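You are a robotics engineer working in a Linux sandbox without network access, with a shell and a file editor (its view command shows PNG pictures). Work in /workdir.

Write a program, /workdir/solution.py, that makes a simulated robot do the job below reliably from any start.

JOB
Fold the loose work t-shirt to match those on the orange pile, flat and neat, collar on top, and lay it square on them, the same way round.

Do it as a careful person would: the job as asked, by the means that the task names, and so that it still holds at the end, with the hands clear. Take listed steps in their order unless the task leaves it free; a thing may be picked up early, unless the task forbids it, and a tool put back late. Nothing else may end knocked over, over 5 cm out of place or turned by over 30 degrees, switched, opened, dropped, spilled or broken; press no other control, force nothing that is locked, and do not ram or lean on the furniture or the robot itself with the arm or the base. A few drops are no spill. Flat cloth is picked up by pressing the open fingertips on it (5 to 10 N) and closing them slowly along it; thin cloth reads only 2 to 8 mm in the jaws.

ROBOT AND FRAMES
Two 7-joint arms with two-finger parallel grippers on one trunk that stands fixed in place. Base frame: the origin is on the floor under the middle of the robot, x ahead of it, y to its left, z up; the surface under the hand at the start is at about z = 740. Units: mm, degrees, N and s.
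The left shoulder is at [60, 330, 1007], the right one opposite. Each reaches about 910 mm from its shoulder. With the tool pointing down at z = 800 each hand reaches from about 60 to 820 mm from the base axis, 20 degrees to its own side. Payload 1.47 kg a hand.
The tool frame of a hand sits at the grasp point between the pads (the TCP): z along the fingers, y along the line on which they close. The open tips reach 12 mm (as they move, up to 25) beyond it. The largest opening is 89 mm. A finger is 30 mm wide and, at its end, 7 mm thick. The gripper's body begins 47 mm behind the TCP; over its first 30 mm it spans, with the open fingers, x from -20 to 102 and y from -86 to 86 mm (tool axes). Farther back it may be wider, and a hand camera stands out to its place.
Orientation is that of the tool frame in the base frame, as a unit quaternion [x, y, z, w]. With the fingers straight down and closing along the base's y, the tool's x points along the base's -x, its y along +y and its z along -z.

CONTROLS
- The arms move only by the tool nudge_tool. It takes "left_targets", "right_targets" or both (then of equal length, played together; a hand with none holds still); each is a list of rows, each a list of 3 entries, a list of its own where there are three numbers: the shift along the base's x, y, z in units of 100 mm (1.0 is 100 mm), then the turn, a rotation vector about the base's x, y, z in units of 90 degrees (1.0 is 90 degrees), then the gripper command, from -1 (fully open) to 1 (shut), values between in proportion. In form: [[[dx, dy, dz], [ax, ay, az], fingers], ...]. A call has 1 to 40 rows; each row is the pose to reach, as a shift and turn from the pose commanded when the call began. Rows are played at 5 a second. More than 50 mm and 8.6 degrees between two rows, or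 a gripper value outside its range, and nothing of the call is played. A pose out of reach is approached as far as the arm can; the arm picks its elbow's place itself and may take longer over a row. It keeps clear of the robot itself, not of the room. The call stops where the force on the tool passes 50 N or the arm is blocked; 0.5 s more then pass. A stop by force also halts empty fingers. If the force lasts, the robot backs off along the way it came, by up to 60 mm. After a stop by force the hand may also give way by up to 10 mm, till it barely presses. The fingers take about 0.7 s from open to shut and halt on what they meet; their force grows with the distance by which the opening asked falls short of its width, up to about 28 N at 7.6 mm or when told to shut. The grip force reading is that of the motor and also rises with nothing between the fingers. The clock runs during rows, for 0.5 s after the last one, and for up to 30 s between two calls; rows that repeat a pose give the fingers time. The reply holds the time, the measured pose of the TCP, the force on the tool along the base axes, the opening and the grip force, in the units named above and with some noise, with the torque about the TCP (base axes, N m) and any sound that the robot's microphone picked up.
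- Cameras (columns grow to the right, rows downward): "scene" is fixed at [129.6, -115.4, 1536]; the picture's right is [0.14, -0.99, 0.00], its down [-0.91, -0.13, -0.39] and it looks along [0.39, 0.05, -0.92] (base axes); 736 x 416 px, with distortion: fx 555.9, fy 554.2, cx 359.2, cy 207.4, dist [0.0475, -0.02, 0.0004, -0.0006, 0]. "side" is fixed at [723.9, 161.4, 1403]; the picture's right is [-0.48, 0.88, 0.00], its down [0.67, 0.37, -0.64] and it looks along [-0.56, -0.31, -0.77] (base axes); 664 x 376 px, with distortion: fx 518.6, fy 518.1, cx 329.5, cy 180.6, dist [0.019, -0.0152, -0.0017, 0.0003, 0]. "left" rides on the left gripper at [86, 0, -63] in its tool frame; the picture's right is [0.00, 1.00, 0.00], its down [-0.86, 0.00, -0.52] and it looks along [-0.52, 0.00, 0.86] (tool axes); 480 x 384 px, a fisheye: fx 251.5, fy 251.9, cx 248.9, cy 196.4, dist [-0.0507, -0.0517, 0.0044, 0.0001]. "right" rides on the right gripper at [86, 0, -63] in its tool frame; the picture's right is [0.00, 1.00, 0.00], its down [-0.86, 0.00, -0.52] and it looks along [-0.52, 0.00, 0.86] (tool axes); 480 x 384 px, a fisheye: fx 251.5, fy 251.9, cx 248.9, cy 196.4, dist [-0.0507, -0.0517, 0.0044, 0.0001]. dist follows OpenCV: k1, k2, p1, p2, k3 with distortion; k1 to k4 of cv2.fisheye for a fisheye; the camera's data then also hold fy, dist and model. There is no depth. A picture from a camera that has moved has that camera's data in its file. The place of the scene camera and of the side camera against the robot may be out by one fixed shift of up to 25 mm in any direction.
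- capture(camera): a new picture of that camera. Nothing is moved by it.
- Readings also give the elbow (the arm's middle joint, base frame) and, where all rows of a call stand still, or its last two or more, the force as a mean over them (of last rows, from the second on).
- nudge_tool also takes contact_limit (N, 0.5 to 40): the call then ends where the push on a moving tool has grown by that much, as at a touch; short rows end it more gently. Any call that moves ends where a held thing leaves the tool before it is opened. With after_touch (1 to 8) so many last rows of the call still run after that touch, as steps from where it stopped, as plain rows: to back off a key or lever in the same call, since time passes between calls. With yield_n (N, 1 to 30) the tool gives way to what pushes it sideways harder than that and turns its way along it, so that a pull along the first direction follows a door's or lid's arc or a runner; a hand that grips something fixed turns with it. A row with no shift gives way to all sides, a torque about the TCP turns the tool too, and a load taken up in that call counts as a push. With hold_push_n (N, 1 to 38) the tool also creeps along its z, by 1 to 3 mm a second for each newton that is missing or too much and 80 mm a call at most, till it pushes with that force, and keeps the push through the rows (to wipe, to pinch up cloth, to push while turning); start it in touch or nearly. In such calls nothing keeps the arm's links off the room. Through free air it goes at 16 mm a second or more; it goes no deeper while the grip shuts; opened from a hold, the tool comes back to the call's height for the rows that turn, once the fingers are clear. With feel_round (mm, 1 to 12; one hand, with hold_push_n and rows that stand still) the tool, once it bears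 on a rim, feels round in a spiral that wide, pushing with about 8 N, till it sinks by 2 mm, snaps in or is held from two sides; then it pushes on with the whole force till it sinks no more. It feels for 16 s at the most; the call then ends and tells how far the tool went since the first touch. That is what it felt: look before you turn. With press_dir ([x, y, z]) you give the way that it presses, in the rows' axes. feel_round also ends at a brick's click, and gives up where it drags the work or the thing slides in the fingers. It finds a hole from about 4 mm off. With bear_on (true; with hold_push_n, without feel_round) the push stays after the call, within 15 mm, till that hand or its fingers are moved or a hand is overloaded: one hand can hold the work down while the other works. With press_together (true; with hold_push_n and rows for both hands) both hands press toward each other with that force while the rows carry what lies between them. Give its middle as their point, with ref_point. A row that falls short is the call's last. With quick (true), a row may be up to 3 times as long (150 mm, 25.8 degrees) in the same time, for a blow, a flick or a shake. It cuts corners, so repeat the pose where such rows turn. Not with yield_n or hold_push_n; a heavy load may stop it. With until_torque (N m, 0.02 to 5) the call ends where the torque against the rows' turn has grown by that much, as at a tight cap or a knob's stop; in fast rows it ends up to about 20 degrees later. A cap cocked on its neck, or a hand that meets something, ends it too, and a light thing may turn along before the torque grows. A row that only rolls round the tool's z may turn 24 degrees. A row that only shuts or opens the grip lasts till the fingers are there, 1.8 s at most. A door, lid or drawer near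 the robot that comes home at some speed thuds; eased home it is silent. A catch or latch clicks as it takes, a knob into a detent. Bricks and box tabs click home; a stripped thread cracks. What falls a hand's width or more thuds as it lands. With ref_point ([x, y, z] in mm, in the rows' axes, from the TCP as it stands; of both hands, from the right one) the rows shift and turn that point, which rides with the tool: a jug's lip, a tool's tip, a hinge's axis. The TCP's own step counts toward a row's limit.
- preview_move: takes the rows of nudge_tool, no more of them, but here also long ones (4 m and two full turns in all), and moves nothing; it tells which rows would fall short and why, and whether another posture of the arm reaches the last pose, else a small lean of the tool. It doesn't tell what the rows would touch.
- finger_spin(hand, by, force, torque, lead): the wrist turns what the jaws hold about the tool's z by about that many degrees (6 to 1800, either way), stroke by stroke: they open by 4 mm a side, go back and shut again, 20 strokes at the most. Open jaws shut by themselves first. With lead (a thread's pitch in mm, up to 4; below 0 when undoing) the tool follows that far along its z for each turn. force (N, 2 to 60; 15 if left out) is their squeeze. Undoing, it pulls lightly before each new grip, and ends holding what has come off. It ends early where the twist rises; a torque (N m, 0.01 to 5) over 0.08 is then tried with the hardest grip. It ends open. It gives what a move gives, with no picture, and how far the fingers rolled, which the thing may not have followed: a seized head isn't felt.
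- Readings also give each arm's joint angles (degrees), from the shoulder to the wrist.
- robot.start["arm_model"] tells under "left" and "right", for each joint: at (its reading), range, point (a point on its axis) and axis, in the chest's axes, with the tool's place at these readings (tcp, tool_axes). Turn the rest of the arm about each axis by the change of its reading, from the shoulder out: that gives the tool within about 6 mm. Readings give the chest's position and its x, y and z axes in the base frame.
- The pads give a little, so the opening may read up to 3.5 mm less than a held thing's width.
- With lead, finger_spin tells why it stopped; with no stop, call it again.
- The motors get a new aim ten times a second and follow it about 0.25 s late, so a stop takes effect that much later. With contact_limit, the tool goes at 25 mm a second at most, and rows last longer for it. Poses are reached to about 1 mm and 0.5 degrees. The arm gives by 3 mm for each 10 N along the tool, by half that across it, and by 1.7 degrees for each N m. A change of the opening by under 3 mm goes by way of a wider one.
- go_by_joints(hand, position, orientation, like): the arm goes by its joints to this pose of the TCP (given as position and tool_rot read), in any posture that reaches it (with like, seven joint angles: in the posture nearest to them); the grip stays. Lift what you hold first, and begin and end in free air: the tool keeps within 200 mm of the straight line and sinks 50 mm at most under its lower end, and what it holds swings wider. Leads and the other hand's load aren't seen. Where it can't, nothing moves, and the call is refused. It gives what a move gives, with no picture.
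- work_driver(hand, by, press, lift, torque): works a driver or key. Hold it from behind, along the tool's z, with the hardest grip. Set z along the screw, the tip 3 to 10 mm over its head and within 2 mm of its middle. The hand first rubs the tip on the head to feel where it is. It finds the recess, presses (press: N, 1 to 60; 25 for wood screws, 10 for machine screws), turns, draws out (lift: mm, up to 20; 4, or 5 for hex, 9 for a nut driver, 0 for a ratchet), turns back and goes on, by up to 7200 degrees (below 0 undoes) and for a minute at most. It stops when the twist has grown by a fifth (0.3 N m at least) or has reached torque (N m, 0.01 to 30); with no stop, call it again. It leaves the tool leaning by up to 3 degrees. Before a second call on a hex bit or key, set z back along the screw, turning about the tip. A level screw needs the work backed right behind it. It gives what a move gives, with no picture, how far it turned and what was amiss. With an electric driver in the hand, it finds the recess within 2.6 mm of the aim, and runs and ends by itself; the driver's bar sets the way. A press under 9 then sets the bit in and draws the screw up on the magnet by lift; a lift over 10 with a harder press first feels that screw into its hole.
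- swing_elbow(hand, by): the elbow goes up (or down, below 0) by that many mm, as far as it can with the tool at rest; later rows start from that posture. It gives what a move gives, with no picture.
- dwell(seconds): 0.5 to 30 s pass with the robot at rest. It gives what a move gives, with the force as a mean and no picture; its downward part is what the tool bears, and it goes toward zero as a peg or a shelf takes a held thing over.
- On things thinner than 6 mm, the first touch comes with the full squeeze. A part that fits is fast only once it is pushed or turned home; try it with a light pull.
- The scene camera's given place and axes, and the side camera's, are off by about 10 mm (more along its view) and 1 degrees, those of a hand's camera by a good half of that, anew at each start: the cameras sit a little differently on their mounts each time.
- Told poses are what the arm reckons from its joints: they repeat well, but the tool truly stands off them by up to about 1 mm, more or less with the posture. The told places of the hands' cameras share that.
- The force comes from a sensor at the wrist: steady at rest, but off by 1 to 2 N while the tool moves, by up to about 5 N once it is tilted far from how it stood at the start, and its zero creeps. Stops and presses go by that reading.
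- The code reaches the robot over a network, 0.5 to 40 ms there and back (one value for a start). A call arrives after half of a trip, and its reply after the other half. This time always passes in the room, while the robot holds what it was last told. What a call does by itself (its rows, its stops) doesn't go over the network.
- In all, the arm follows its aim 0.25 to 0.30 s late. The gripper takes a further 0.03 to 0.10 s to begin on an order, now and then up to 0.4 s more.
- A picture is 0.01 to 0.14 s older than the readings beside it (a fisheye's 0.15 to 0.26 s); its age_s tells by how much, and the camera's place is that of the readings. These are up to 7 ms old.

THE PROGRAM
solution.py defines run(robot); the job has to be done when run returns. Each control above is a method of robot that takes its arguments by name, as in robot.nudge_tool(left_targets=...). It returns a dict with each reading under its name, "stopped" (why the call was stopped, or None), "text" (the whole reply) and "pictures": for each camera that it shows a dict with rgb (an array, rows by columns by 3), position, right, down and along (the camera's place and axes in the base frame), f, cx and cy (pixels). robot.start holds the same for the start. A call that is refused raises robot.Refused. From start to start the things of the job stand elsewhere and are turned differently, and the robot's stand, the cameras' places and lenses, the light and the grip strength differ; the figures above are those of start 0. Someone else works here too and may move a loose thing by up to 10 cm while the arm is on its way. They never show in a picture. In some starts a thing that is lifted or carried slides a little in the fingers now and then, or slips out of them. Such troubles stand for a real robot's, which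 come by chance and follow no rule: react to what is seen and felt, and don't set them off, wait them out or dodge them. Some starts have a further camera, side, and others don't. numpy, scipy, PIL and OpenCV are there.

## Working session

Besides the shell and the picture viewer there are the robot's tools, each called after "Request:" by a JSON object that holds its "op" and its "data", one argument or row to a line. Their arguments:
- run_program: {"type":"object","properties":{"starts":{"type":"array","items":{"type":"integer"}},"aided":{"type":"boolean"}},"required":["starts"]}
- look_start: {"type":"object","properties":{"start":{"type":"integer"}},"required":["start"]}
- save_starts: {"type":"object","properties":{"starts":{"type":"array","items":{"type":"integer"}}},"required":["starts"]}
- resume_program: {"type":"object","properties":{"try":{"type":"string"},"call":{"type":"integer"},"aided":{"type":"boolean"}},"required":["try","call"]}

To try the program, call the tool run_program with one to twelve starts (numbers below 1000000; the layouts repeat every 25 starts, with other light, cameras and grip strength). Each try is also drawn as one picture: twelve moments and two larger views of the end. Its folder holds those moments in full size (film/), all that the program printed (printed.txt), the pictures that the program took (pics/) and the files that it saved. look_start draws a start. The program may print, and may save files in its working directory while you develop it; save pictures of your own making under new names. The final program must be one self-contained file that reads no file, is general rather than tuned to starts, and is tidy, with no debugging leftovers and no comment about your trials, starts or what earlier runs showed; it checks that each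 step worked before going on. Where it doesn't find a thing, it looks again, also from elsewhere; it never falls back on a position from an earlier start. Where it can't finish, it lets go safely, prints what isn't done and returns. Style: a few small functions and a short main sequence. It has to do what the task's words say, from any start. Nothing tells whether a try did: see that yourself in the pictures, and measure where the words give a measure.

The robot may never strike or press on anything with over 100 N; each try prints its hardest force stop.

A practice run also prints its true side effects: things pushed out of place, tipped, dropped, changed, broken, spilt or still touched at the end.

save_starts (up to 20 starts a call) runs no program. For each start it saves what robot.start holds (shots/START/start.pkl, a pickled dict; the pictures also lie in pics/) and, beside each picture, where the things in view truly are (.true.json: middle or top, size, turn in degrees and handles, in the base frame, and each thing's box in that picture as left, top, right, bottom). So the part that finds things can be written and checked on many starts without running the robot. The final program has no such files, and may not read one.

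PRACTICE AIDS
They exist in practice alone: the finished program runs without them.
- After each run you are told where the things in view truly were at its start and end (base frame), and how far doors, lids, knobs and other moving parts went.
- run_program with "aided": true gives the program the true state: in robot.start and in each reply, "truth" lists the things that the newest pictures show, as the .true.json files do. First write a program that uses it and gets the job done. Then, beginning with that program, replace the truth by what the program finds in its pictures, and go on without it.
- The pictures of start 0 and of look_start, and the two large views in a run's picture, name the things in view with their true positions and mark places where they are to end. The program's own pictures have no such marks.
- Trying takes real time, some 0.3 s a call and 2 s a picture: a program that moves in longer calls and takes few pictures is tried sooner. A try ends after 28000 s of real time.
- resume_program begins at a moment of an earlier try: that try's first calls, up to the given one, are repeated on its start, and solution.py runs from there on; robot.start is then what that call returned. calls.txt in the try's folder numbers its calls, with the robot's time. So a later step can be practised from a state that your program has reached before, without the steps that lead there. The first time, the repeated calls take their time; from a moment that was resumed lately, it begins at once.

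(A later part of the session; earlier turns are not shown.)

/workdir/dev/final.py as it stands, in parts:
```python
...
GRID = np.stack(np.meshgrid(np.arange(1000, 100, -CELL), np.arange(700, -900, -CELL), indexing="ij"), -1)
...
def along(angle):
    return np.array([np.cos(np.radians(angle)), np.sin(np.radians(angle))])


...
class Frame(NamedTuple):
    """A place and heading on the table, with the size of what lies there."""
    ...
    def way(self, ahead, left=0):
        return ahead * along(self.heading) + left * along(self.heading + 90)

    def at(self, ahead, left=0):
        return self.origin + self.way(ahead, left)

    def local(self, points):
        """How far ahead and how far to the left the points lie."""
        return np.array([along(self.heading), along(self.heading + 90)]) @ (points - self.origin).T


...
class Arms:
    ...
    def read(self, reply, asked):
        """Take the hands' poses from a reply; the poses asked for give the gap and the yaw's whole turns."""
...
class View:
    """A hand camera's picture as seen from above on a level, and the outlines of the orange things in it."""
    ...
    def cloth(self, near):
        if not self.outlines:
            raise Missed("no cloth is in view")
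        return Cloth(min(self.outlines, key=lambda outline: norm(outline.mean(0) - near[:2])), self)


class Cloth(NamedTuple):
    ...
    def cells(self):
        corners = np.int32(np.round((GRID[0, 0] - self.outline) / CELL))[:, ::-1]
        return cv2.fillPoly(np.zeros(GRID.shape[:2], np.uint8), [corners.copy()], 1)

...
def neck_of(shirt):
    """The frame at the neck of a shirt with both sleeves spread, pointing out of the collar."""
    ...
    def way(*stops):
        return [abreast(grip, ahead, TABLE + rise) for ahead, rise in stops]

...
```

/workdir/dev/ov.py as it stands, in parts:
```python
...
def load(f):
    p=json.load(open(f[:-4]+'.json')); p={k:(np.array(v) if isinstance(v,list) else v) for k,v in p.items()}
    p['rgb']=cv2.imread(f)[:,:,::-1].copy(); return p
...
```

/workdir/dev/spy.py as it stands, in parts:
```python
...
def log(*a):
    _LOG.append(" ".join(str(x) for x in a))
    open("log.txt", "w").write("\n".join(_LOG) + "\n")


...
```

View /workdir/dev/m.png

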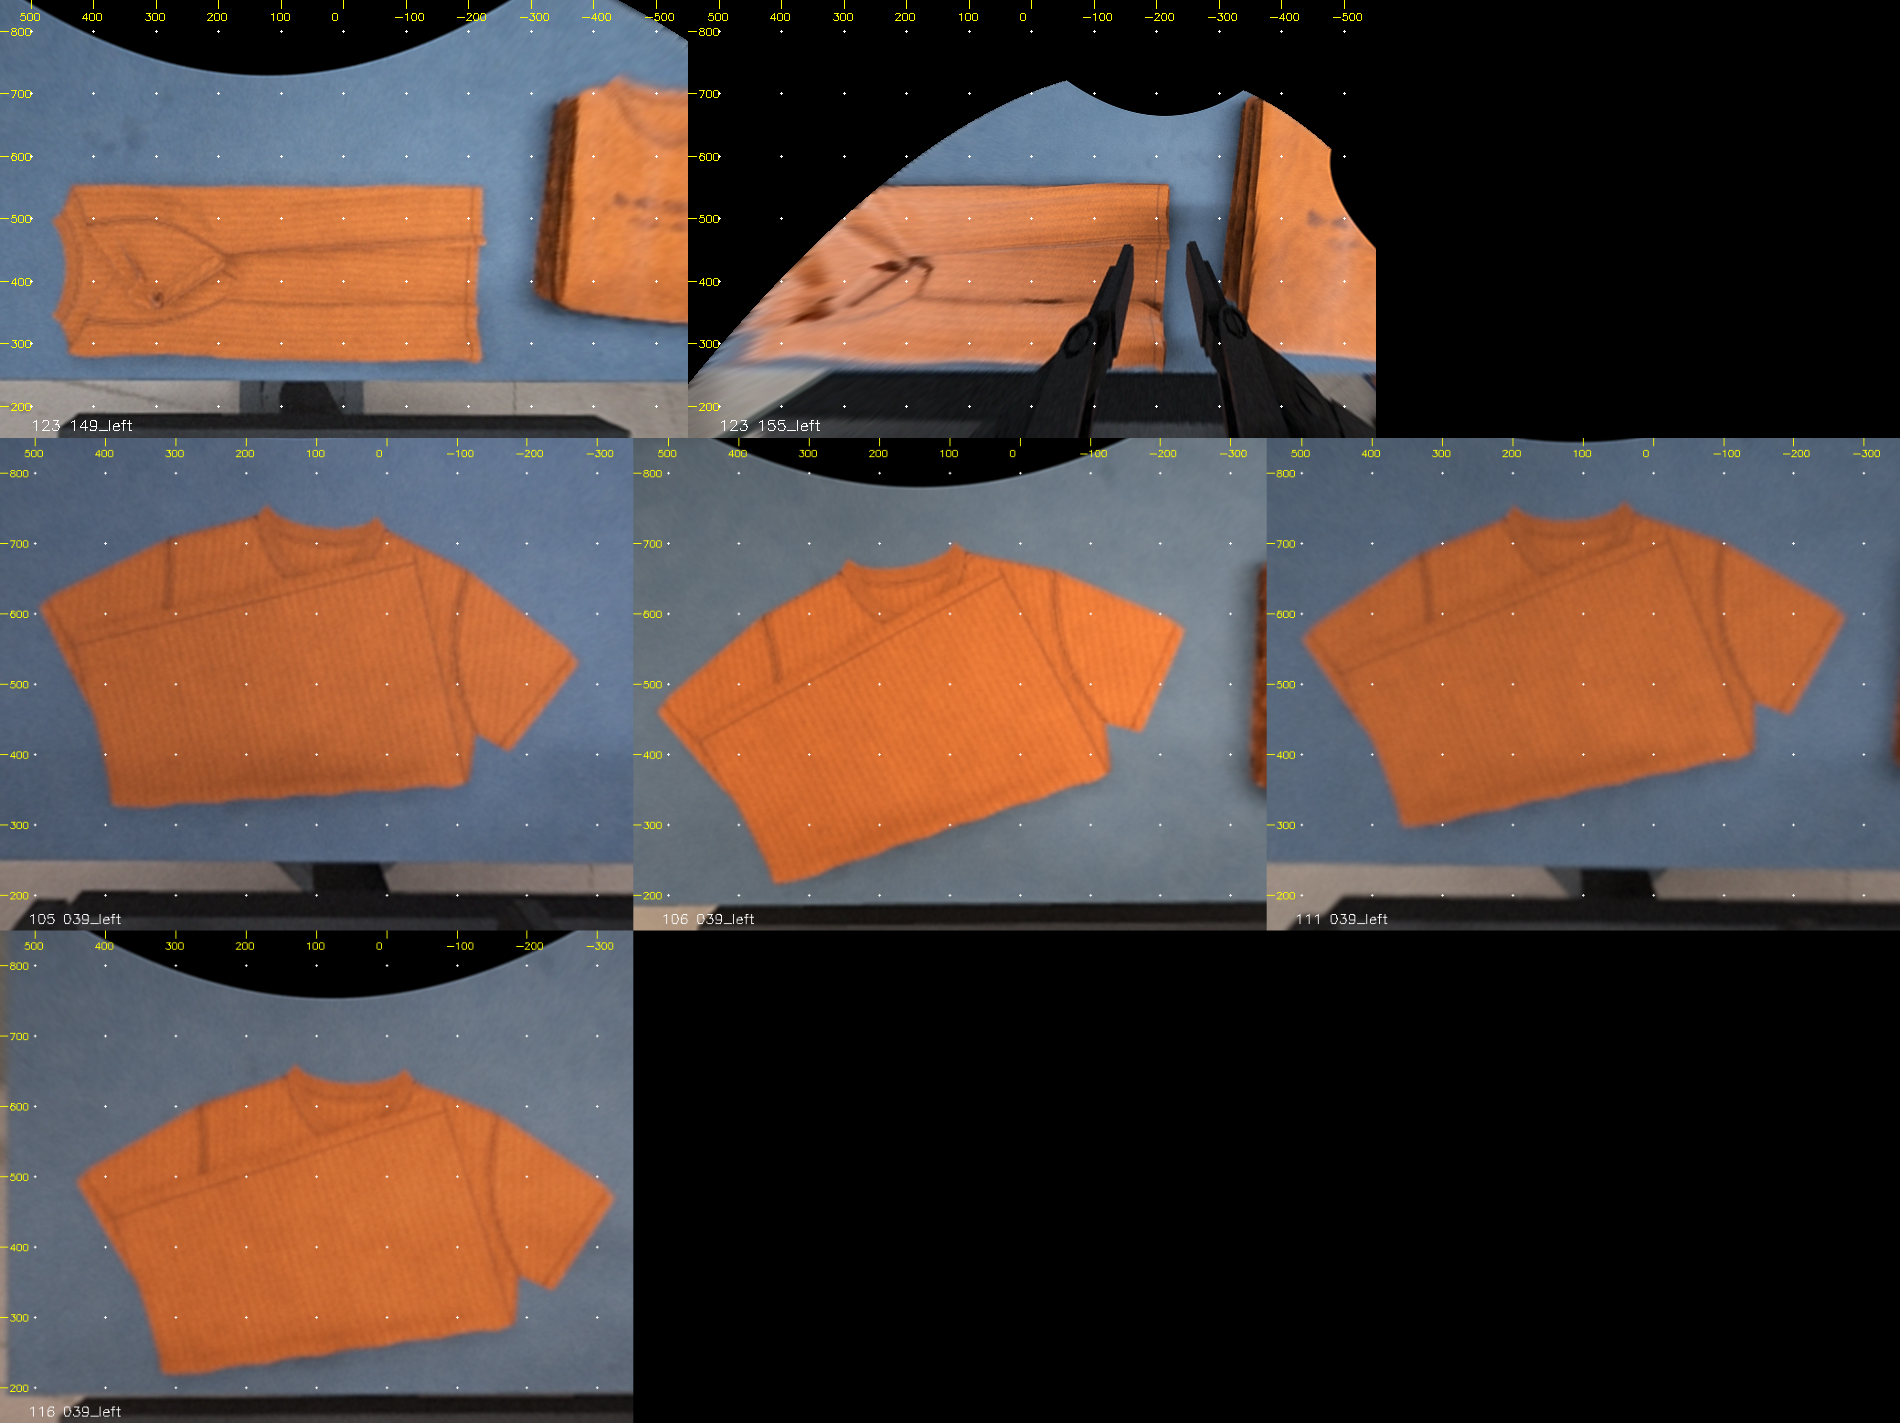

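```bash
cd /workdir; python3 dev/ov.py "032_start1[012][13456789]" 3 1.4 744 100 800 -350 550 left:6; cat > dev/t6.py <<'E'
import sys,glob,re,ast; sys.path.insert(0,'dev')
import final as F, numpy as np, cv2
from ov import load
from scipy.ndimage import gaussian_filter1d
def views(run):
    for d in sorted(glob.glob(f'runs/{run}_*')):
        L=open(d+'/log.txt').read().split('\n')
        cal=[np.array(l[l.index('[')+1:-1].split(),float) for l in L if l.startswith('GOT calibrate')]
        mount=dict(zip(('right','left'),cal))
        caps=[(i,l.split()) for i,l in enumerate(L) if re.match(r'#\d+ capture',l)]
        fs=sorted(f for f in glob.glob(d+'/pics/*.png') if '/000_' not in f)
        for (i,c),f in zip(caps,fs):
            T=[ast.literal_eval(l[l.index('{'):]) for l in L[i+1:i+5] if l.startswith('TRUTH') and 'loose' in l]
            nxt=[l for l in L[i+1:i+9] if not l.startswith('TRUTH')]
            yield d,f,c[2],(c[3] if len(c)>3 else ''),mount.get(c[2]),(T[0] if T else None),nxt
if __name__=='__main__':
  for run in sys.argv[1:]:
    for d,f,hand,where,mount,t,nxt in views(run):
        if not any('neck_of' in l and 'GOT' in l for l in nxt[:4]): continue
        shirt=F.View(load(f),mount,F.FLAT).cloth(np.array(t['centre']))
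        neck=F.neck_of(shirt)
        red = np.log(shirt.view.rgb[..., 0] + 1.0)
        inner = cv2.erode(shirt.cells(), np.ones((13, 13))) > 0
        dark, points = (cv2.GaussianBlur(red, (0, 0), 3) - red)[inner], F.GRID[inner] - neck.origin
        lines = []
        for skew in np.arange(-35, 35, 0.25):
            bins = np.int32(np.round(points @ F.along(neck.heading + skew))) + 1000
            sums = gaussian_filter1d(np.bincount(bins, dark - dark.mean()), 1.5)
            lines.append((sums.max(), skew, sums.argmax() - 1000))
        strength, skew, seam = max(lines)
        crease = (F.SHIRT_LENGTH - seam - 14) / (1 + np.cos(np.radians(skew)))
        hem=F.Frame(neck.at(-crease) + (F.SHIRT_LENGTH - crease) * F.along(neck.heading + skew), neck.heading + skew)
        print(f[5:],'ratio %.1f'%(strength/np.median([l[0] for l in lines])),'skew',skew,'seam',seam,'true hem corners',hem.local(np.array(t['own_corners'])[:2,:2]).T.round().tolist(),'neck err',neck.local(np.array(t['neck'][:2])).round())
E
python3 dev/t6.py 032 029
```

```text
032_start103/pics/039_left.png ratio 10.1 skew 20.0 seam -77 true hem corners [[-0.0, 244.0], [-2.0, -249.0]] neck err [ 1. -1.]
032_start105/pics/039_left.png ratio 10.4 skew 19.75 seam -78 true hem corners [[-1.0, 248.0], [1.0, -247.0]] neck err [2. 2.]
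032_start105/pics/057_left.png ratio 7.7 skew 19.75 seam -81 true hem corners [[-1.0, 241.0], [2.0, -243.0]] neck err [2. 2.]
032_start106/pics/039_left.png ratio 10.5 skew 19.75 seam -78 true hem corners [[-1.0, 248.0], [0.0, -246.0]] neck err [2. 3.]
032_start106/pics/058_left.png ratio 6.2 skew 19.25 seam -83 true hem corners [[0.0, 244.0], [5.0, -236.0]] neck err [2. 3.]
032_start107/pics/039_left.png ratio 10.5 skew 19.5 seam -79 true hem corners [[-2.0, 244.0], [-4.0, -249.0]] neck err [-1. -3.]
032_start107/pics/057_left.png ratio 9.7 skew 19.5 seam -81 true hem corners [[-1.0, 240.0], [-1.0, -244.0]] neck err [-1. -2.]
032_start109/pics/039_left.png ratio 10.2 skew 19.5 seam -79 true hem corners [[-2.0, 248.0], [-3.0, -246.0]] neck err [-1. -0.]
032_start109/pics/058_left.png ratio 6.6 skew 19.0 seam -82 true hem corners [[-2.0, 245.0], [2.0, -235.0]] neck err [1. 2.]
032_start110/pics/039_left.png ratio 9.2 skew 19.5 seam -79 true hem corners [[-1.0, 248.0], [0.0, -246.0]] neck err [0. 1.]
032_start111/pics/039_left.png ratio 8.5 skew 19.75 seam -77 true hem corners [[-1.0, 245.0], [-1.0, -248.0]] neck err [ 2. -0.]
032_start111/pics/058_left.png ratio 3.3 skew 17.75 seam -92 true hem corners [[-1.0, 248.0], [16.0, -222.0]] neck err [2. 2.]
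032_start111/pics/062_left.png ratio 3.6 skew 18.0 seam -92 true hem corners [[0.0, 246.0], [15.0, -224.0]] neck err [2. 2.]
032_start111/pics/067_left.png ratio 3.5 skew 17.75 seam -93 true hem corners [[-1.0, 248.0], [17.0, -222.0]] neck err [2. 2.]
032_start112/pics/039_left.png ratio 12.0 skew 19.5 seam -79 true hem corners [[1.0, 246.0], [-1.0, -248.0]] neck err [ 1. -1.]
032_start114/pics/039_left.png ratio 11.5 skew 19.25 seam -79 true hem corners [[-1.0, 247.0], [-1.0, -247.0]] neck err [ 0. -3.]
032_start114/pics/058_left.png ratio 4.7 skew 19.75 seam -84 true hem corners [[3.0, 240.0], [3.0, -238.0]] neck err [ 1. -1.]
032_start116/pics/039_left.png ratio 10.1 skew 19.75 seam -77 true hem corners [[-2.0, 246.0], [-2.0, -249.0]] neck err [ 1. -1.]
032_start119/pics/039_left.png ratio 9.8 skew 19.75 seam -78 true hem corners [[-0.0, 246.0], [-2.0, -248.0]] neck err [ 1. -1.]
032_start123/pics/039_left.png ratio 11.0 skew 19.75 seam -78 true hem corners [[2.0, 244.0], [0.0, -249.0]] neck err [ 3. -1.]
032_start123/pics/058_left.png ratio 8.9 skew 19.75 seam -78 true hem corners [[2.0, 239.0], [1.0, -244.0]] neck err [ 4. -0.]
029_start100/pics/039_left.png ratio 10.0 skew 20.0 seam -77 true hem corners [[0.0, 245.0], [-2.0, -249.0]] neck err [2. 1.]
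029_start101/pics/039_left.png ratio 11.3 skew 19.75 seam -78 true hem corners [[1.0, 248.0], [-0.0, -246.0]] neck err [2. 1.]
029_start122/pics/039_left.png ratio 11.6 skew 19.75 seam -78 true hem corners [[-2.0, 246.0], [-2.0, -249.0]] neck err [ 1. -2.]
029_start123/pics/039_left.png ratio 11.2 skew 19.5 seam -78 true hem corners [[0.0, 245.0], [0.0, -249.0]] neck err [ 3. -2.]
```

View /workdir/dev/m.png

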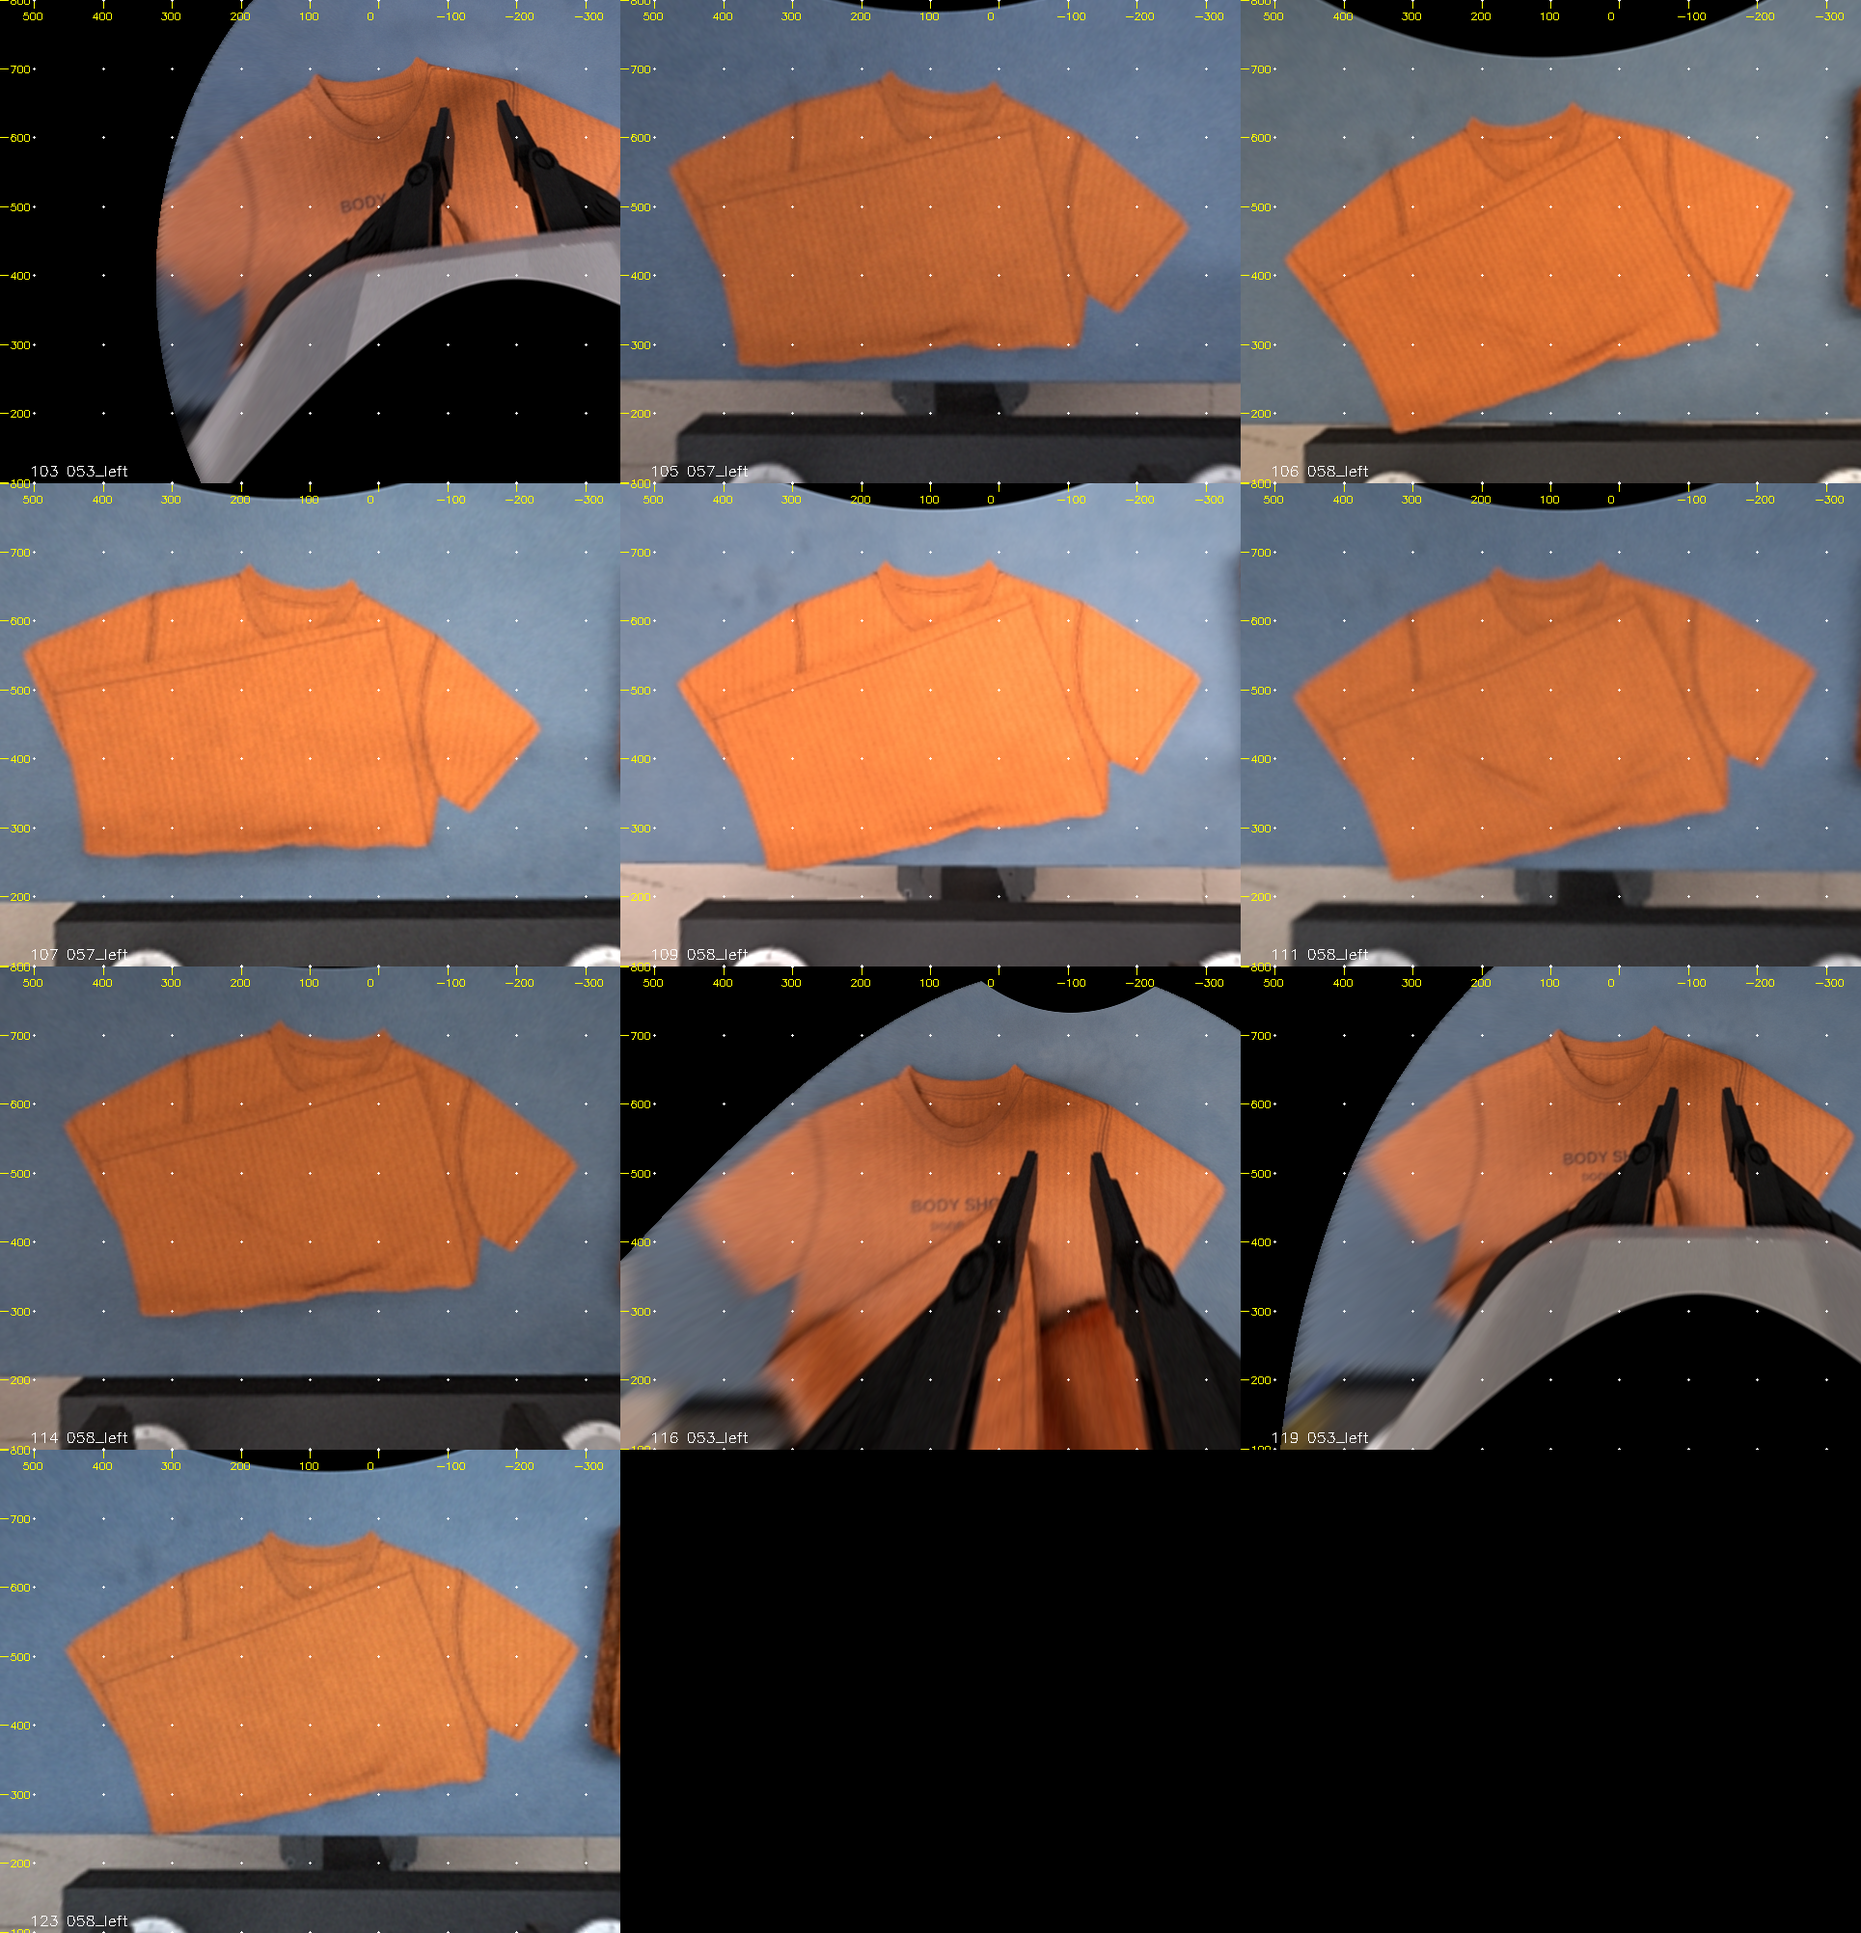

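```bash
cd /workdir; grep -H "draw_nearer" runs/032_*/log.txt | grep nudge | sed 's/| l p=[^|]*//; s/q=.*//; s/runs.032_//; s/turn_over.//' | grep -v "w=4[12]\.\|w=[23][0-9]\.\|w=88"; cat > dev/t7.py <<'E'
import sys; sys.path.insert(0,'dev')
from t6 import *
def fit(shirt,neck,lim,sig):
        red = np.log(shirt.view.rgb[..., 0] + 1.0)
        inner = cv2.erode(shirt.cells(), np.ones((13, 13))) > 0
        inner &= (F.GRID-neck.origin)@neck.way(0,1) < lim
        dark, points = (cv2.GaussianBlur(red, (0, 0), 3) - red)[inner], F.GRID[inner] - neck.origin
        lines = []
        for skew in np.arange(-35, 35, 0.25):
            bins = np.int32(np.round(points @ F.along(neck.heading + skew))) + 1000
            sums = gaussian_filter1d(np.bincount(bins, dark - dark.mean()), sig)
            lines.append((sums.max(), skew, sums.argmax() - 1000))
        strength, skew, seam = max(lines)
        crease = (F.SHIRT_LENGTH - seam - 14) / (1 + np.cos(np.radians(skew)))
        hem=F.Frame(neck.at(-crease) + (F.SHIRT_LENGTH - crease) * F.along(neck.heading + skew), neck.heading + skew)
        second=max(l[0] for l in lines if abs(l[2]-seam)>60)
        return strength/np.median([l[0] for l in lines]),strength/second,skew,hem
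for run in sys.argv[1:]:
    for d,f,hand,where,mount,t,nxt in views(run):
        if not any('neck_of' in l and 'GOT' in l for l in nxt[:4]): continue
        shirt=F.View(load(f),mount,F.FLAT).cloth(np.array(t['centre']))
        neck=F.neck_of(shirt); o=''
        for lim,sig in ((1000,1.5),(1000,2.5),(160,1.5),(80,1.5)):
            r,r2,sk,hem=fit(shirt,neck,lim,sig); e=hem.local(np.array(t['own_corners'])[1,:2])
            o+=' | %4.1f %3.1f %5.1f (%3d %4d)'%(r,r2,sk,*e)
        print(f[14:26],o)
E
python3 dev/t7.py 032
```

```text
start105/log.txt:#39 nudge draw_nearer/pinch t=54.3 wall=117   | r p=[372, 102, 768] F=[-1.0, -0.5, 6.7] w=4.4 g=28.1 
start105/log.txt:#40 nudge draw_nearer t=55.6 wall=146   | r p=[311, 90, 775] F=[0.3, 0.3, 0.0] w=4.4 g=27.7 
start106/log.txt:#39 nudge draw_nearer/pinch t=57.8 wall=132   | r p=[351, 78, 768] F=[-1.4, -0.7, 6.3] w=4.3 g=28.2 
start106/log.txt:#40 nudge draw_nearer t=59.2 wall=167   | r p=[289, 50, 774] F=[0.1, 0.1, -0.2] w=4.3 g=27.7 
start107/log.txt:#39 nudge draw_nearer/pinch t=59.2 wall=138   | r p=[346, 149, 768] F=[-0.5, 0.2, 6.4] w=4.3 g=19.5 
start107/log.txt:#40 nudge draw_nearer t=60.6 wall=168   | r p=[294, 141, 775] F=[0.4, 0.0, 0.3] w=4.1 g=19.8 
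start109/log.txt:#39 nudge draw_nearer/pinch t=59.4 wall=149   | r p=[358, 73, 768] F=[-1.0, -0.9, 6.8] w=4.5 g=27.8 
start109/log.txt:#40 nudge draw_nearer t=61.4 wall=182   | r p=[312, 60, 775] F=[0.3, 0.0, 0.2] w=3.8 g=27.9 
start111/log.txt:#39 nudge draw_nearer/pinch t=59.5 wall=127   | r p=[398, 67, 768] F=[-1.7, -0.9, 7.5] w=8.5 g=14.9 
start111/log.txt:#40 nudge draw_nearer t=61.1 wall=163   | r p=[314, 40, 775] F=[0.5, -0.4, 0.1] w=7.5 g=12.3 
start114/log.txt:#39 nudge draw_nearer/pinch t=56.0 wall=120   | r p=[360, 71, 768] F=[-0.8, 0.0, 6.4] w=6.7 g=16.9 
start114/log.txt:#40 nudge draw_nearer t=57.0 wall=142   | r p=[332, 64, 775] F=[0.6, -0.2, -0.3] w=6.4 g=16.7 
start123/log.txt:#39 nudge draw_nearer/pinch t=59.3 wall=139   | r p=[403, 74, 768] F=[-1.5, -0.1, 5.5] w=8.5 g=11.5 
start123/log.txt:#40 nudge draw_nearer t=61.6 wall=176   | r p=[319, 52, 774] F=[0.1, 0.2, 0.2] w=8.2 g=10.8 
103/pics/039  | 10.1 5.2  20.0 ( -2 -249) |  8.9 4.2  20.0 ( -2 -249) |  6.7 3.9  20.0 ( -2 -249) |  4.9 3.5  19.2 (  0 -245)
105/pics/039  | 10.4 4.8  19.8 (  1 -247) |  8.7 3.9  19.8 (  1 -247) |  7.4 3.4  19.8 (  1 -247) |  5.2 2.9  19.8 (  1 -247)
105/pics/057  |  7.7 4.0  19.8 (  2 -242) |  6.9 3.3  19.8 (  2 -242) |  5.3 2.7  20.2 (  1 -245) |  3.6 2.0  20.5 (  0 -247)
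106/pics/039  | 10.5 6.0  19.8 (  0 -245) |  9.1 4.9  19.8 (  0 -245) |  7.2 4.4  20.0 (  0 -247) |  4.8 4.1  20.0 (  0 -247)
106/pics/058  |  6.2 2.3  19.2 (  4 -235) |  5.8 1.9  19.2 (  4 -235) |  4.9 1.5  20.5 (  1 -242) |  3.9 1.2  21.2 (  0 -246)
107/pics/039  | 10.5 5.5  19.5 ( -3 -249) |  9.1 4.5  19.5 ( -3 -249) |  6.6 3.8  19.8 ( -4 -250) |  4.4 3.2  19.8 ( -4 -250)
107/pics/057  |  9.7 4.7  19.5 (  0 -243) |  8.1 3.8  19.5 (  0 -243) |  6.7 3.4  20.0 ( -1 -246) |  4.8 2.9  20.2 ( -2 -247)
109/pics/039  | 10.2 4.8  19.5 ( -2 -245) |  8.5 3.8  19.5 ( -2 -245) |  5.2 2.8  19.8 ( -3 -247) |  3.2 2.2  19.5 ( -2 -245)
109/pics/058  |  6.6 2.3  19.0 (  2 -235) |  6.3 2.0  19.0 (  2 -235) |  3.5 1.2  20.0 (  0 -240) |  2.8 2.3  13.2 (274 -233)
110/pics/039  |  9.2 3.9  19.5 (  0 -245) |  8.2 3.1  19.5 (  0 -245) |  5.2 2.7  19.8 ( -1 -247) |  3.2 2.1  19.8 ( -1 -247)
111/pics/039  |  8.5 3.5  19.8 (  0 -248) |  7.8 3.0  19.8 (  0 -248) |  5.5 2.7  20.0 ( -1 -249) |  3.5 2.4  19.8 (  0 -248)
111/pics/058  |  3.3 1.5  17.8 ( 15 -222) |  3.0 1.4  18.0 ( 14 -223) |  3.4 1.8  21.8 (  0 -243) |  3.3 1.9  22.8 (  0 -248)
111/pics/062  |  3.6 1.6  18.0 ( 15 -223) |  3.1 1.5  18.0 ( 15 -223) |  3.6 1.9  21.8 (  1 -243) |  3.5 1.8  22.5 (  0 -247)
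111/pics/067  |  3.5 1.4  17.8 ( 16 -222) |  3.0 1.3  17.8 ( 16 -222) |  3.6 1.8  21.8 (  1 -243) |  3.3 1.9  22.8 (  0 -249)
112/pics/039  | 12.0 4.8  19.5 ( -1 -247) | 10.1 3.7  19.5 ( -1 -247) |  8.2 3.9  19.5 ( -1 -247) |  6.0 3.5  19.5 ( -1 -247)
114/pics/039  | 11.5 4.2  19.2 ( -1 -247) |  9.9 3.4  19.2 ( -1 -247) |  7.6 3.2  19.5 ( -1 -248) |  5.4 3.1  19.5 ( -1 -248)
114/pics/058  |  4.7 1.6  19.8 (  2 -238) |  4.5 1.4  19.8 (  2 -238) |  4.7 1.3  21.0 (  0 -245) |  3.7 1.0  21.8 ( -2 -249)
116/pics/039  | 10.1 4.6  19.8 ( -2 -248) |  8.7 3.9  19.8 ( -2 -248) |  6.4 3.2  20.0 ( -2 -249) |  4.7 2.9  20.0 ( -2 -249)
119/pics/039  |  9.8 3.8  19.8 ( -1 -248) |  8.3 3.1  19.8 ( -1 -248) |  6.6 3.1  19.8 ( -1 -248) |  4.5 2.6  19.8 ( -1 -248)
123/pics/039  | 11.0 5.1  19.8 (  0 -249) |  9.5 4.2  19.8 (  0 -249) |  7.5 4.0  19.8 (  0 -249) |  5.2 3.4  19.8 (  0 -249)
123/pics/058  |  8.9 5.0  19.8 (  1 -243) |  7.3 4.3  19.8 (  1 -243) |  6.5 3.6  20.5 (  0 -247) |  4.9 2.9  20.8 (  0 -249)
```

```bash
cd /workdir; sed -i 's/inner &= (F.GRID-neck.origin)@neck.way(0,1) < lim/inner \&= ((F.GRID-neck.origin)@neck.way(0,1) < lim) \& ((F.GRID-neck.origin)@neck.way(1) > -250)/; s/((1000,1.5),(1000,2.5),(160,1.5),(80,1.5))/((1000,1.5),(220,1.5),(160,1.5),(120,1.5))/' dev/t7.py; python3 dev/t7.py 032 029
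```

```text
103/pics/039  | 11.0 13.7  20.0 ( -2 -249) |  8.6 12.5  20.0 ( -2 -249) |  7.1 10.4  20.0 ( -2 -249) |  6.0 8.8  20.0 ( -2 -249)
105/pics/039  | 11.6 11.1  19.8 (  1 -247) |  8.9 10.7  19.8 (  1 -247) |  7.6 10.9  19.8 (  1 -247) |  6.3 10.4  19.8 (  1 -247)
105/pics/057  |  9.4 6.6  19.8 (  2 -242) |  7.4 5.3  20.0 (  1 -244) |  6.5 4.5  20.2 (  1 -245) |  5.6 4.0  20.5 (  0 -247)
106/pics/039  | 11.2 11.8  19.8 (  0 -245) |  8.6 14.3  20.0 (  0 -247) |  7.7 15.0  20.0 (  0 -247) |  6.4 12.9  20.0 (  0 -247)
106/pics/058  |  8.2 5.4  19.2 (  4 -235) |  6.4 4.4  20.0 (  2 -239) |  5.9 4.2  20.5 (  1 -242) |  5.8 3.8  21.0 (  0 -245)
107/pics/039  | 11.7 12.6  19.5 ( -3 -249) |  8.4 12.4  19.5 ( -3 -249) |  7.5 10.3  19.8 ( -4 -250) |  5.9 8.6  19.8 ( -4 -250)
107/pics/057  | 10.4 6.9  19.5 (  0 -243) |  8.3 5.6  19.8 ( -1 -245) |  7.1 4.8  20.0 ( -1 -246) |  6.0 3.9  20.0 ( -1 -246)Traceback (most recent call last):
  File "/workdir/dev/t7.py", line 24, in <module>
    r,r2,sk,hem=fit(shirt,neck,lim,sig); e=hem.local(np.array(t['own_corners'])[1,:2])
                ~~~^^^^^^^^^^^^^^^^^^^^
  File "/workdir/dev/t7.py", line 16, in fit
    second=max(l[0] for l in lines if abs(l[2]-seam)>60)
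ValueError: max() iterable argument is empty
```

```bash
cd /workdir; python3 dev/ov.py "032_start1[01][0234579]" 4 1.0 813 170 750 -780 -330 right:-1; cp dev/m.png dev/m1.png
```

```text
(no output)
```

View /workdir/dev/m1.png

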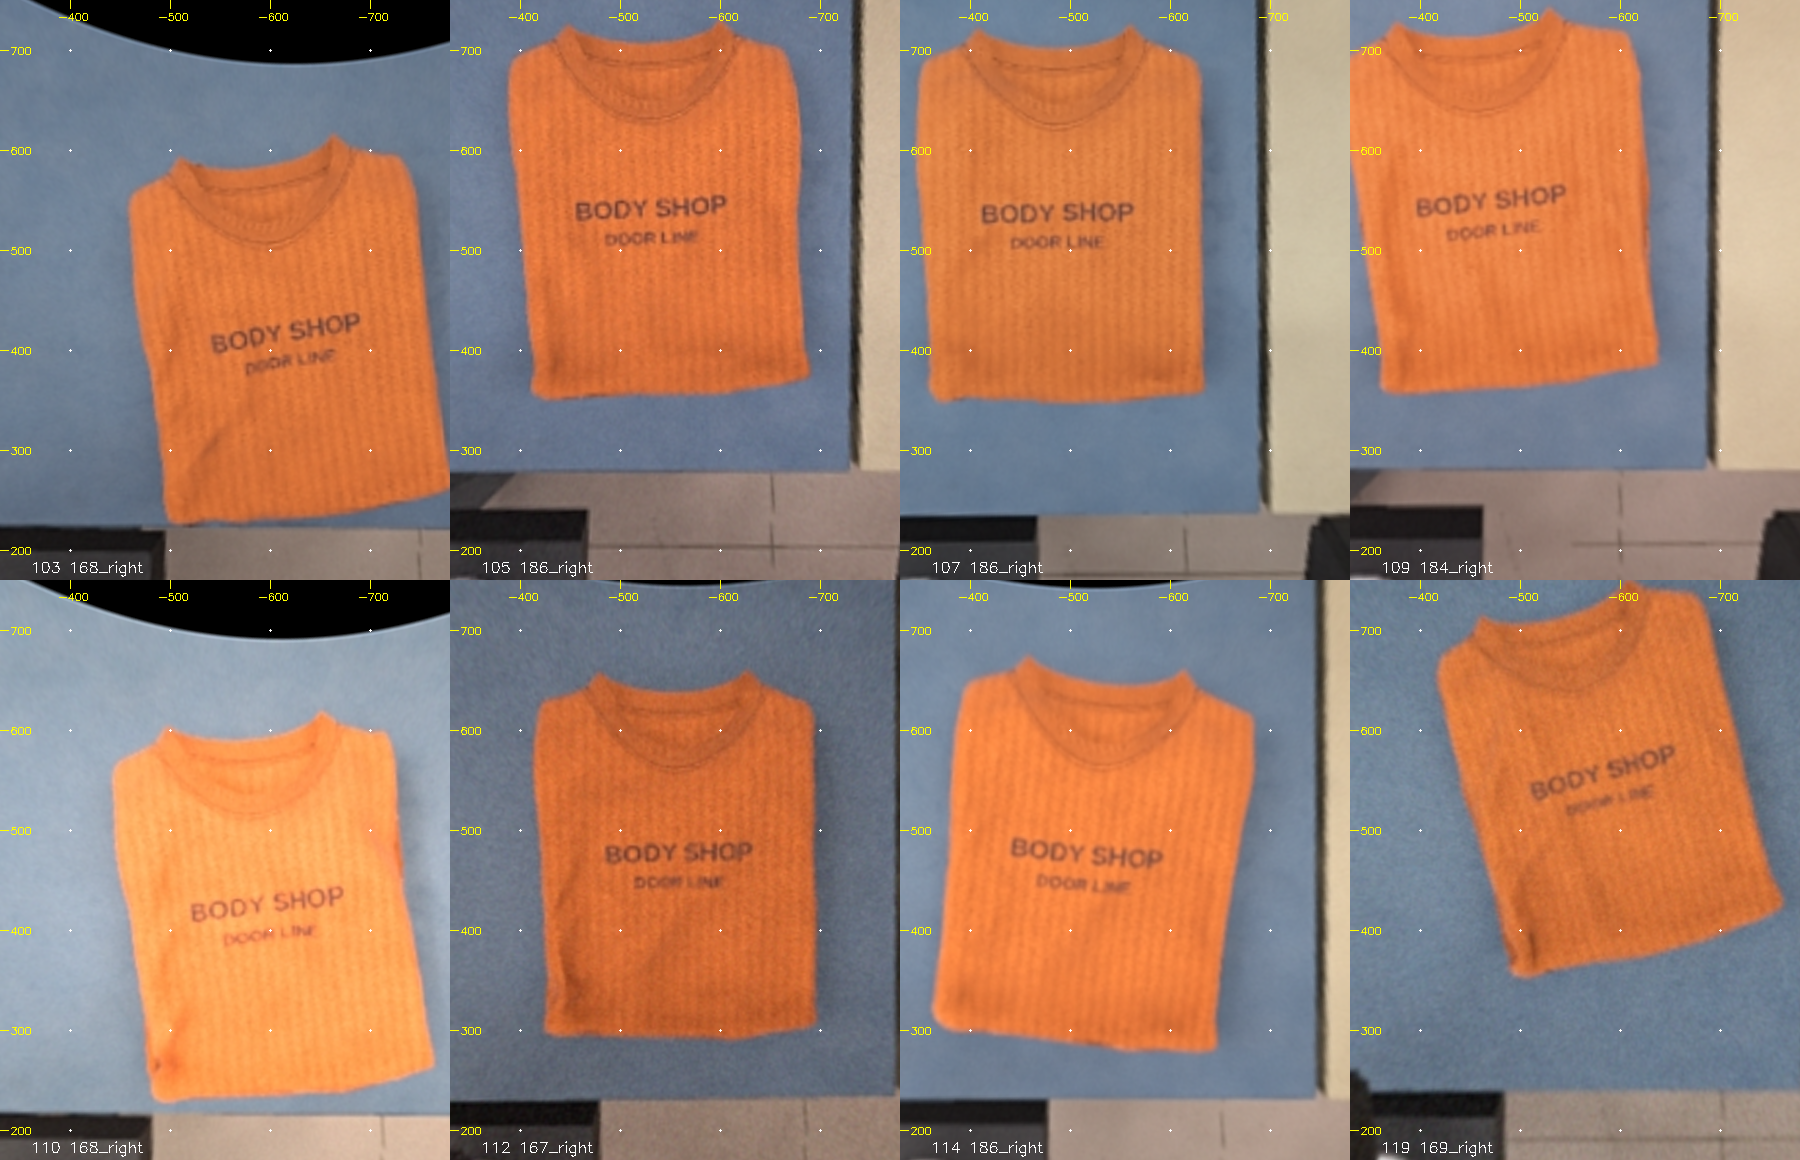

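```bash
cd /workdir; sed -i 's/second=max(l\[0\] for l in lines if abs(l\[2\]-seam)>60)/second=max([l[0] for l in lines if abs(l[2]-seam)>40]+[1e-1])/; s/red = np.log(shirt.view.rgb\[..., 0\] + 1.0)/red = np.log(shirt.view.rgb[..., sig].sum(2) + 1.0); sig=1.5/; s/((1000,1.5),(220,1.5),(160,1.5),(120,1.5))/((160,[0]),(160,[1]),(160,[0,1]),(160,[0,1,2]))/' dev/t7.py; python3 dev/t7.py 032 029 | cut -c1-140; python3 - <<'E'
import glob,cv2,numpy as np
R=[]
for f in glob.glob('shots/*/pics/000_[lr]*.png')+glob.glob('runs/032*/pics/0[0-9][0-9]_[lr]*.png')+glob.glob('runs/02[78]*/pics/00[0-9]_[lr]*.png')+glob.glob('runs/032*/pics/1[4-9][0-9]_r*.png'):
    im=cv2.GaussianBlur(cv2.imread(f),(3,3),0).astype(float)[:235]; b,g,r=np.moveaxis(im,2,0)
    m=cv2.erode(np.uint8((r-b>0.2*(r+b)+8)&(r>1.12*g)),np.ones((11,11)))>0
    if m.sum()<3000: continue
    R.append((np.percentile((r/(g+1))[m],1),np.percentile(((r-b-8)/(r+b))[m],1),np.median(r[m]),np.median(g[m]),np.median(b[m]),f))
for r in sorted(R)[:8]: print(np.round(r[:5],2),r[5])
for r in sorted(R,key=lambda r:r[1])[:8]: print(np.round(r[:5],2),r[5])
E
```

```text
103/pics/039  |  7.1 5.0  20.0 ( -2 -249) |  7.5 5.1  20.0 ( -2 -249) |  7.2 5.1  20.0 ( -2 -249) |  7.3 5.2  20.0 ( -2 -249)
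105/pics/039  |  7.6 5.0  19.8 (  1 -247) |  8.6 4.8  19.8 (  1 -247) |  8.0 5.0  19.8 (  1 -247) |  8.3 4.8  19.8 (  1 -247)
105/pics/057  |  6.5 4.5  20.2 (  1 -245) |  6.7 4.6  20.2 (  1 -245) |  6.6 4.6  20.2 (  1 -245) |  6.7 4.6  20.2 (  1 -245)
106/pics/039  |  7.7 4.9  20.0 (  0 -247) |  7.8 5.0  20.0 (  0 -247) |  7.8 4.9  20.0 (  0 -247) |  7.8 4.9  20.0 (  0 -247)
106/pics/058  |  5.9 4.2  20.5 (  1 -242) |  6.2 4.0  20.5 (  1 -242) |  6.1 4.1  20.5 (  1 -242) |  6.2 4.0  20.5 (  1 -242)
107/pics/039  |  7.5 4.0  19.8 ( -4 -250) |  8.2 4.5  19.5 ( -3 -249) |  7.8 4.2  19.5 ( -3 -249) |  8.0 4.1  19.5 ( -3 -249)
107/pics/057  |  7.1 4.8  20.0 ( -1 -246) |  7.5 4.9  20.0 ( -1 -246) |  7.3 4.9  20.0 ( -1 -246) |  7.5 5.0  20.0 ( -1 -246)
109/pics/039  |  5.8 3.0  19.8 ( -3 -247) |  7.6 4.3  19.8 ( -3 -247) |  7.0 3.7  19.8 ( -3 -247) |  7.2 3.9  19.8 ( -3 -247)
109/pics/058  |  4.1 3.0  20.0 (  0 -240) |  5.9 4.4  20.0 (  0 -240) |  5.3 3.9  20.0 (  0 -240) |  5.5 3.9  20.0 (  0 -240)
110/pics/039  |  6.5 3.4  19.8 ( -1 -247) |  7.1 4.1  19.8 ( -1 -247) |  7.2 3.8  19.8 ( -1 -247) |  7.1 3.9  19.8 ( -1 -247)
111/pics/039  |  6.1 4.0  20.0 ( -1 -249) |  5.9 3.9  20.0 ( -1 -249) |  6.0 4.0  20.0 ( -1 -249) |  5.7 3.8  20.0 ( -1 -249)
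111/pics/058  |  5.1 3.4  21.8 (  0 -243) |  5.2 3.2  21.8 (  0 -243) |  5.1 3.3  21.8 (  0 -243) |  4.9 3.1  21.8 (  0 -243)
111/pics/062  |  5.1 3.8  21.8 (  1 -243) |  5.4 3.3  21.8 (  1 -243) |  5.2 3.6  21.8 (  1 -243) |  5.4 3.4  21.8 (  1 -243)
111/pics/067  |  4.8 3.5  21.8 (  1 -243) |  4.5 3.1  21.8 (  1 -243) |  4.8 3.3  21.8 (  1 -243) |  4.7 3.1  21.8 (  1 -243)
112/pics/039  |  8.4 5.4  19.5 ( -1 -247) |  9.7 5.6  19.5 ( -1 -247) |  8.8 5.5  19.5 ( -1 -247) |  9.2 5.6  19.5 ( -1 -247)
114/pics/039  |  7.9 5.2  19.5 ( -1 -248) |  7.9 4.8  19.5 ( -1 -248) |  7.9 5.0  19.5 ( -1 -248) |  8.2 5.0  19.5 ( -1 -248)
114/pics/058  |  7.2 4.5  21.0 (  0 -245) |  7.4 4.5  21.0 (  0 -245) |  7.3 4.5  21.0 (  0 -245) |  7.5 4.4  21.0 (  0 -245)
116/pics/039  |  6.7 4.6  20.0 ( -2 -249) |  7.0 4.6  20.0 ( -2 -249) |  6.9 4.6  20.0 ( -2 -249) |  7.0 4.5  20.0 ( -2 -249)
119/pics/039  |  7.6 4.2  19.8 ( -1 -248) |  8.2 4.1  19.8 ( -1 -248) |  7.9 4.1  19.8 ( -1 -248) |  7.9 4.1  19.8 ( -1 -248)
123/pics/039  |  7.8 5.1  19.8 (  0 -249) |  8.0 4.8  19.8 (  0 -249) |  7.8 5.0  19.8 (  0 -249) |  8.1 4.9  19.8 (  0 -249)
123/pics/058  |  7.1 4.3  20.5 (  0 -247) |  7.5 4.2  20.5 (  0 -247) |  7.4 4.3  20.5 (  0 -247) |  7.5 4.4  20.5 (  0 -247)
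100/pics/039  |  7.1 4.3  20.0 ( -1 -248) |  7.6 4.2  20.0 ( -1 -248) |  7.5 4.3  20.0 ( -1 -248) |  7.4 4.2  20.0 ( -1 -248)
101/pics/039  |  7.6 5.0  19.8 (  0 -246) |  8.0 5.0  19.8 (  0 -246) |  7.8 5.0  19.8 (  0 -246) |  7.8 5.0  19.8 (  0 -246)
122/pics/039  |  8.2 4.9  19.8 ( -2 -249) |  8.9 5.0  19.8 ( -2 -249) |  8.5 4.9  19.8 ( -2 -249) |  8.7 5.0  19.8 ( -2 -249)
123/pics/039  |  8.2 5.1  19.5 (  0 -248) |  9.0 5.3  19.5 (  0 -248) |  8.6 5.2  19.5 (  0 -248) |  8.9 5.2  19.5 (  0 -248)
[  1.34   0.29 254.   144.    75.  ] runs/032_start109/pics/000_left.png
[  1.36   0.34 254.   146.    76.  ] runs/032_start109/pics/031_left.png
[  1.4    0.42 254.   166.    85.  ] runs/032_start110/pics/005_right.png
[  1.4   0.3 228.  137.   80. ] runs/027_start104/pics/000_right.png
[  1.4   0.3 228.  137.   80. ] runs/028_start104/pics/000_right.png
[  1.41   0.4  254.   166.    89.  ] runs/032_start110/pics/168_right.png
[  1.41   0.42 235.   130.    58.  ] runs/032_start107/pics/145_right.png
[  1.41   0.4  217.   122.    64.  ] runs/032_start107/pics/186_right.png
[  1.34   0.29 254.   144.    75.  ] runs/032_start109/pics/000_left.png
[  1.4   0.3 228.  137.   80. ] runs/028_start104/pics/000_right.png
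[  1.4   0.3 228.  137.   80. ] runs/027_start104/pics/000_right.png
[  1.42   0.31 225.   131.    70.  ] runs/027_start104/pics/007_right.png
[  1.42   0.32 225.   131.    70.  ] runs/028_start104/pics/007_right.png
[  1.42   0.34 248.   139.    72.  ] runs/028_start104/pics/000_left.png
[  1.42   0.34 248.   139.    72.  ] runs/027_start104/pics/000_left.png
[  1.36   0.34 254.   146.    76.  ] runs/032_start109/pics/031_left.png<stdin>:7: RuntimeWarning: divide by zero encountered in divide
```

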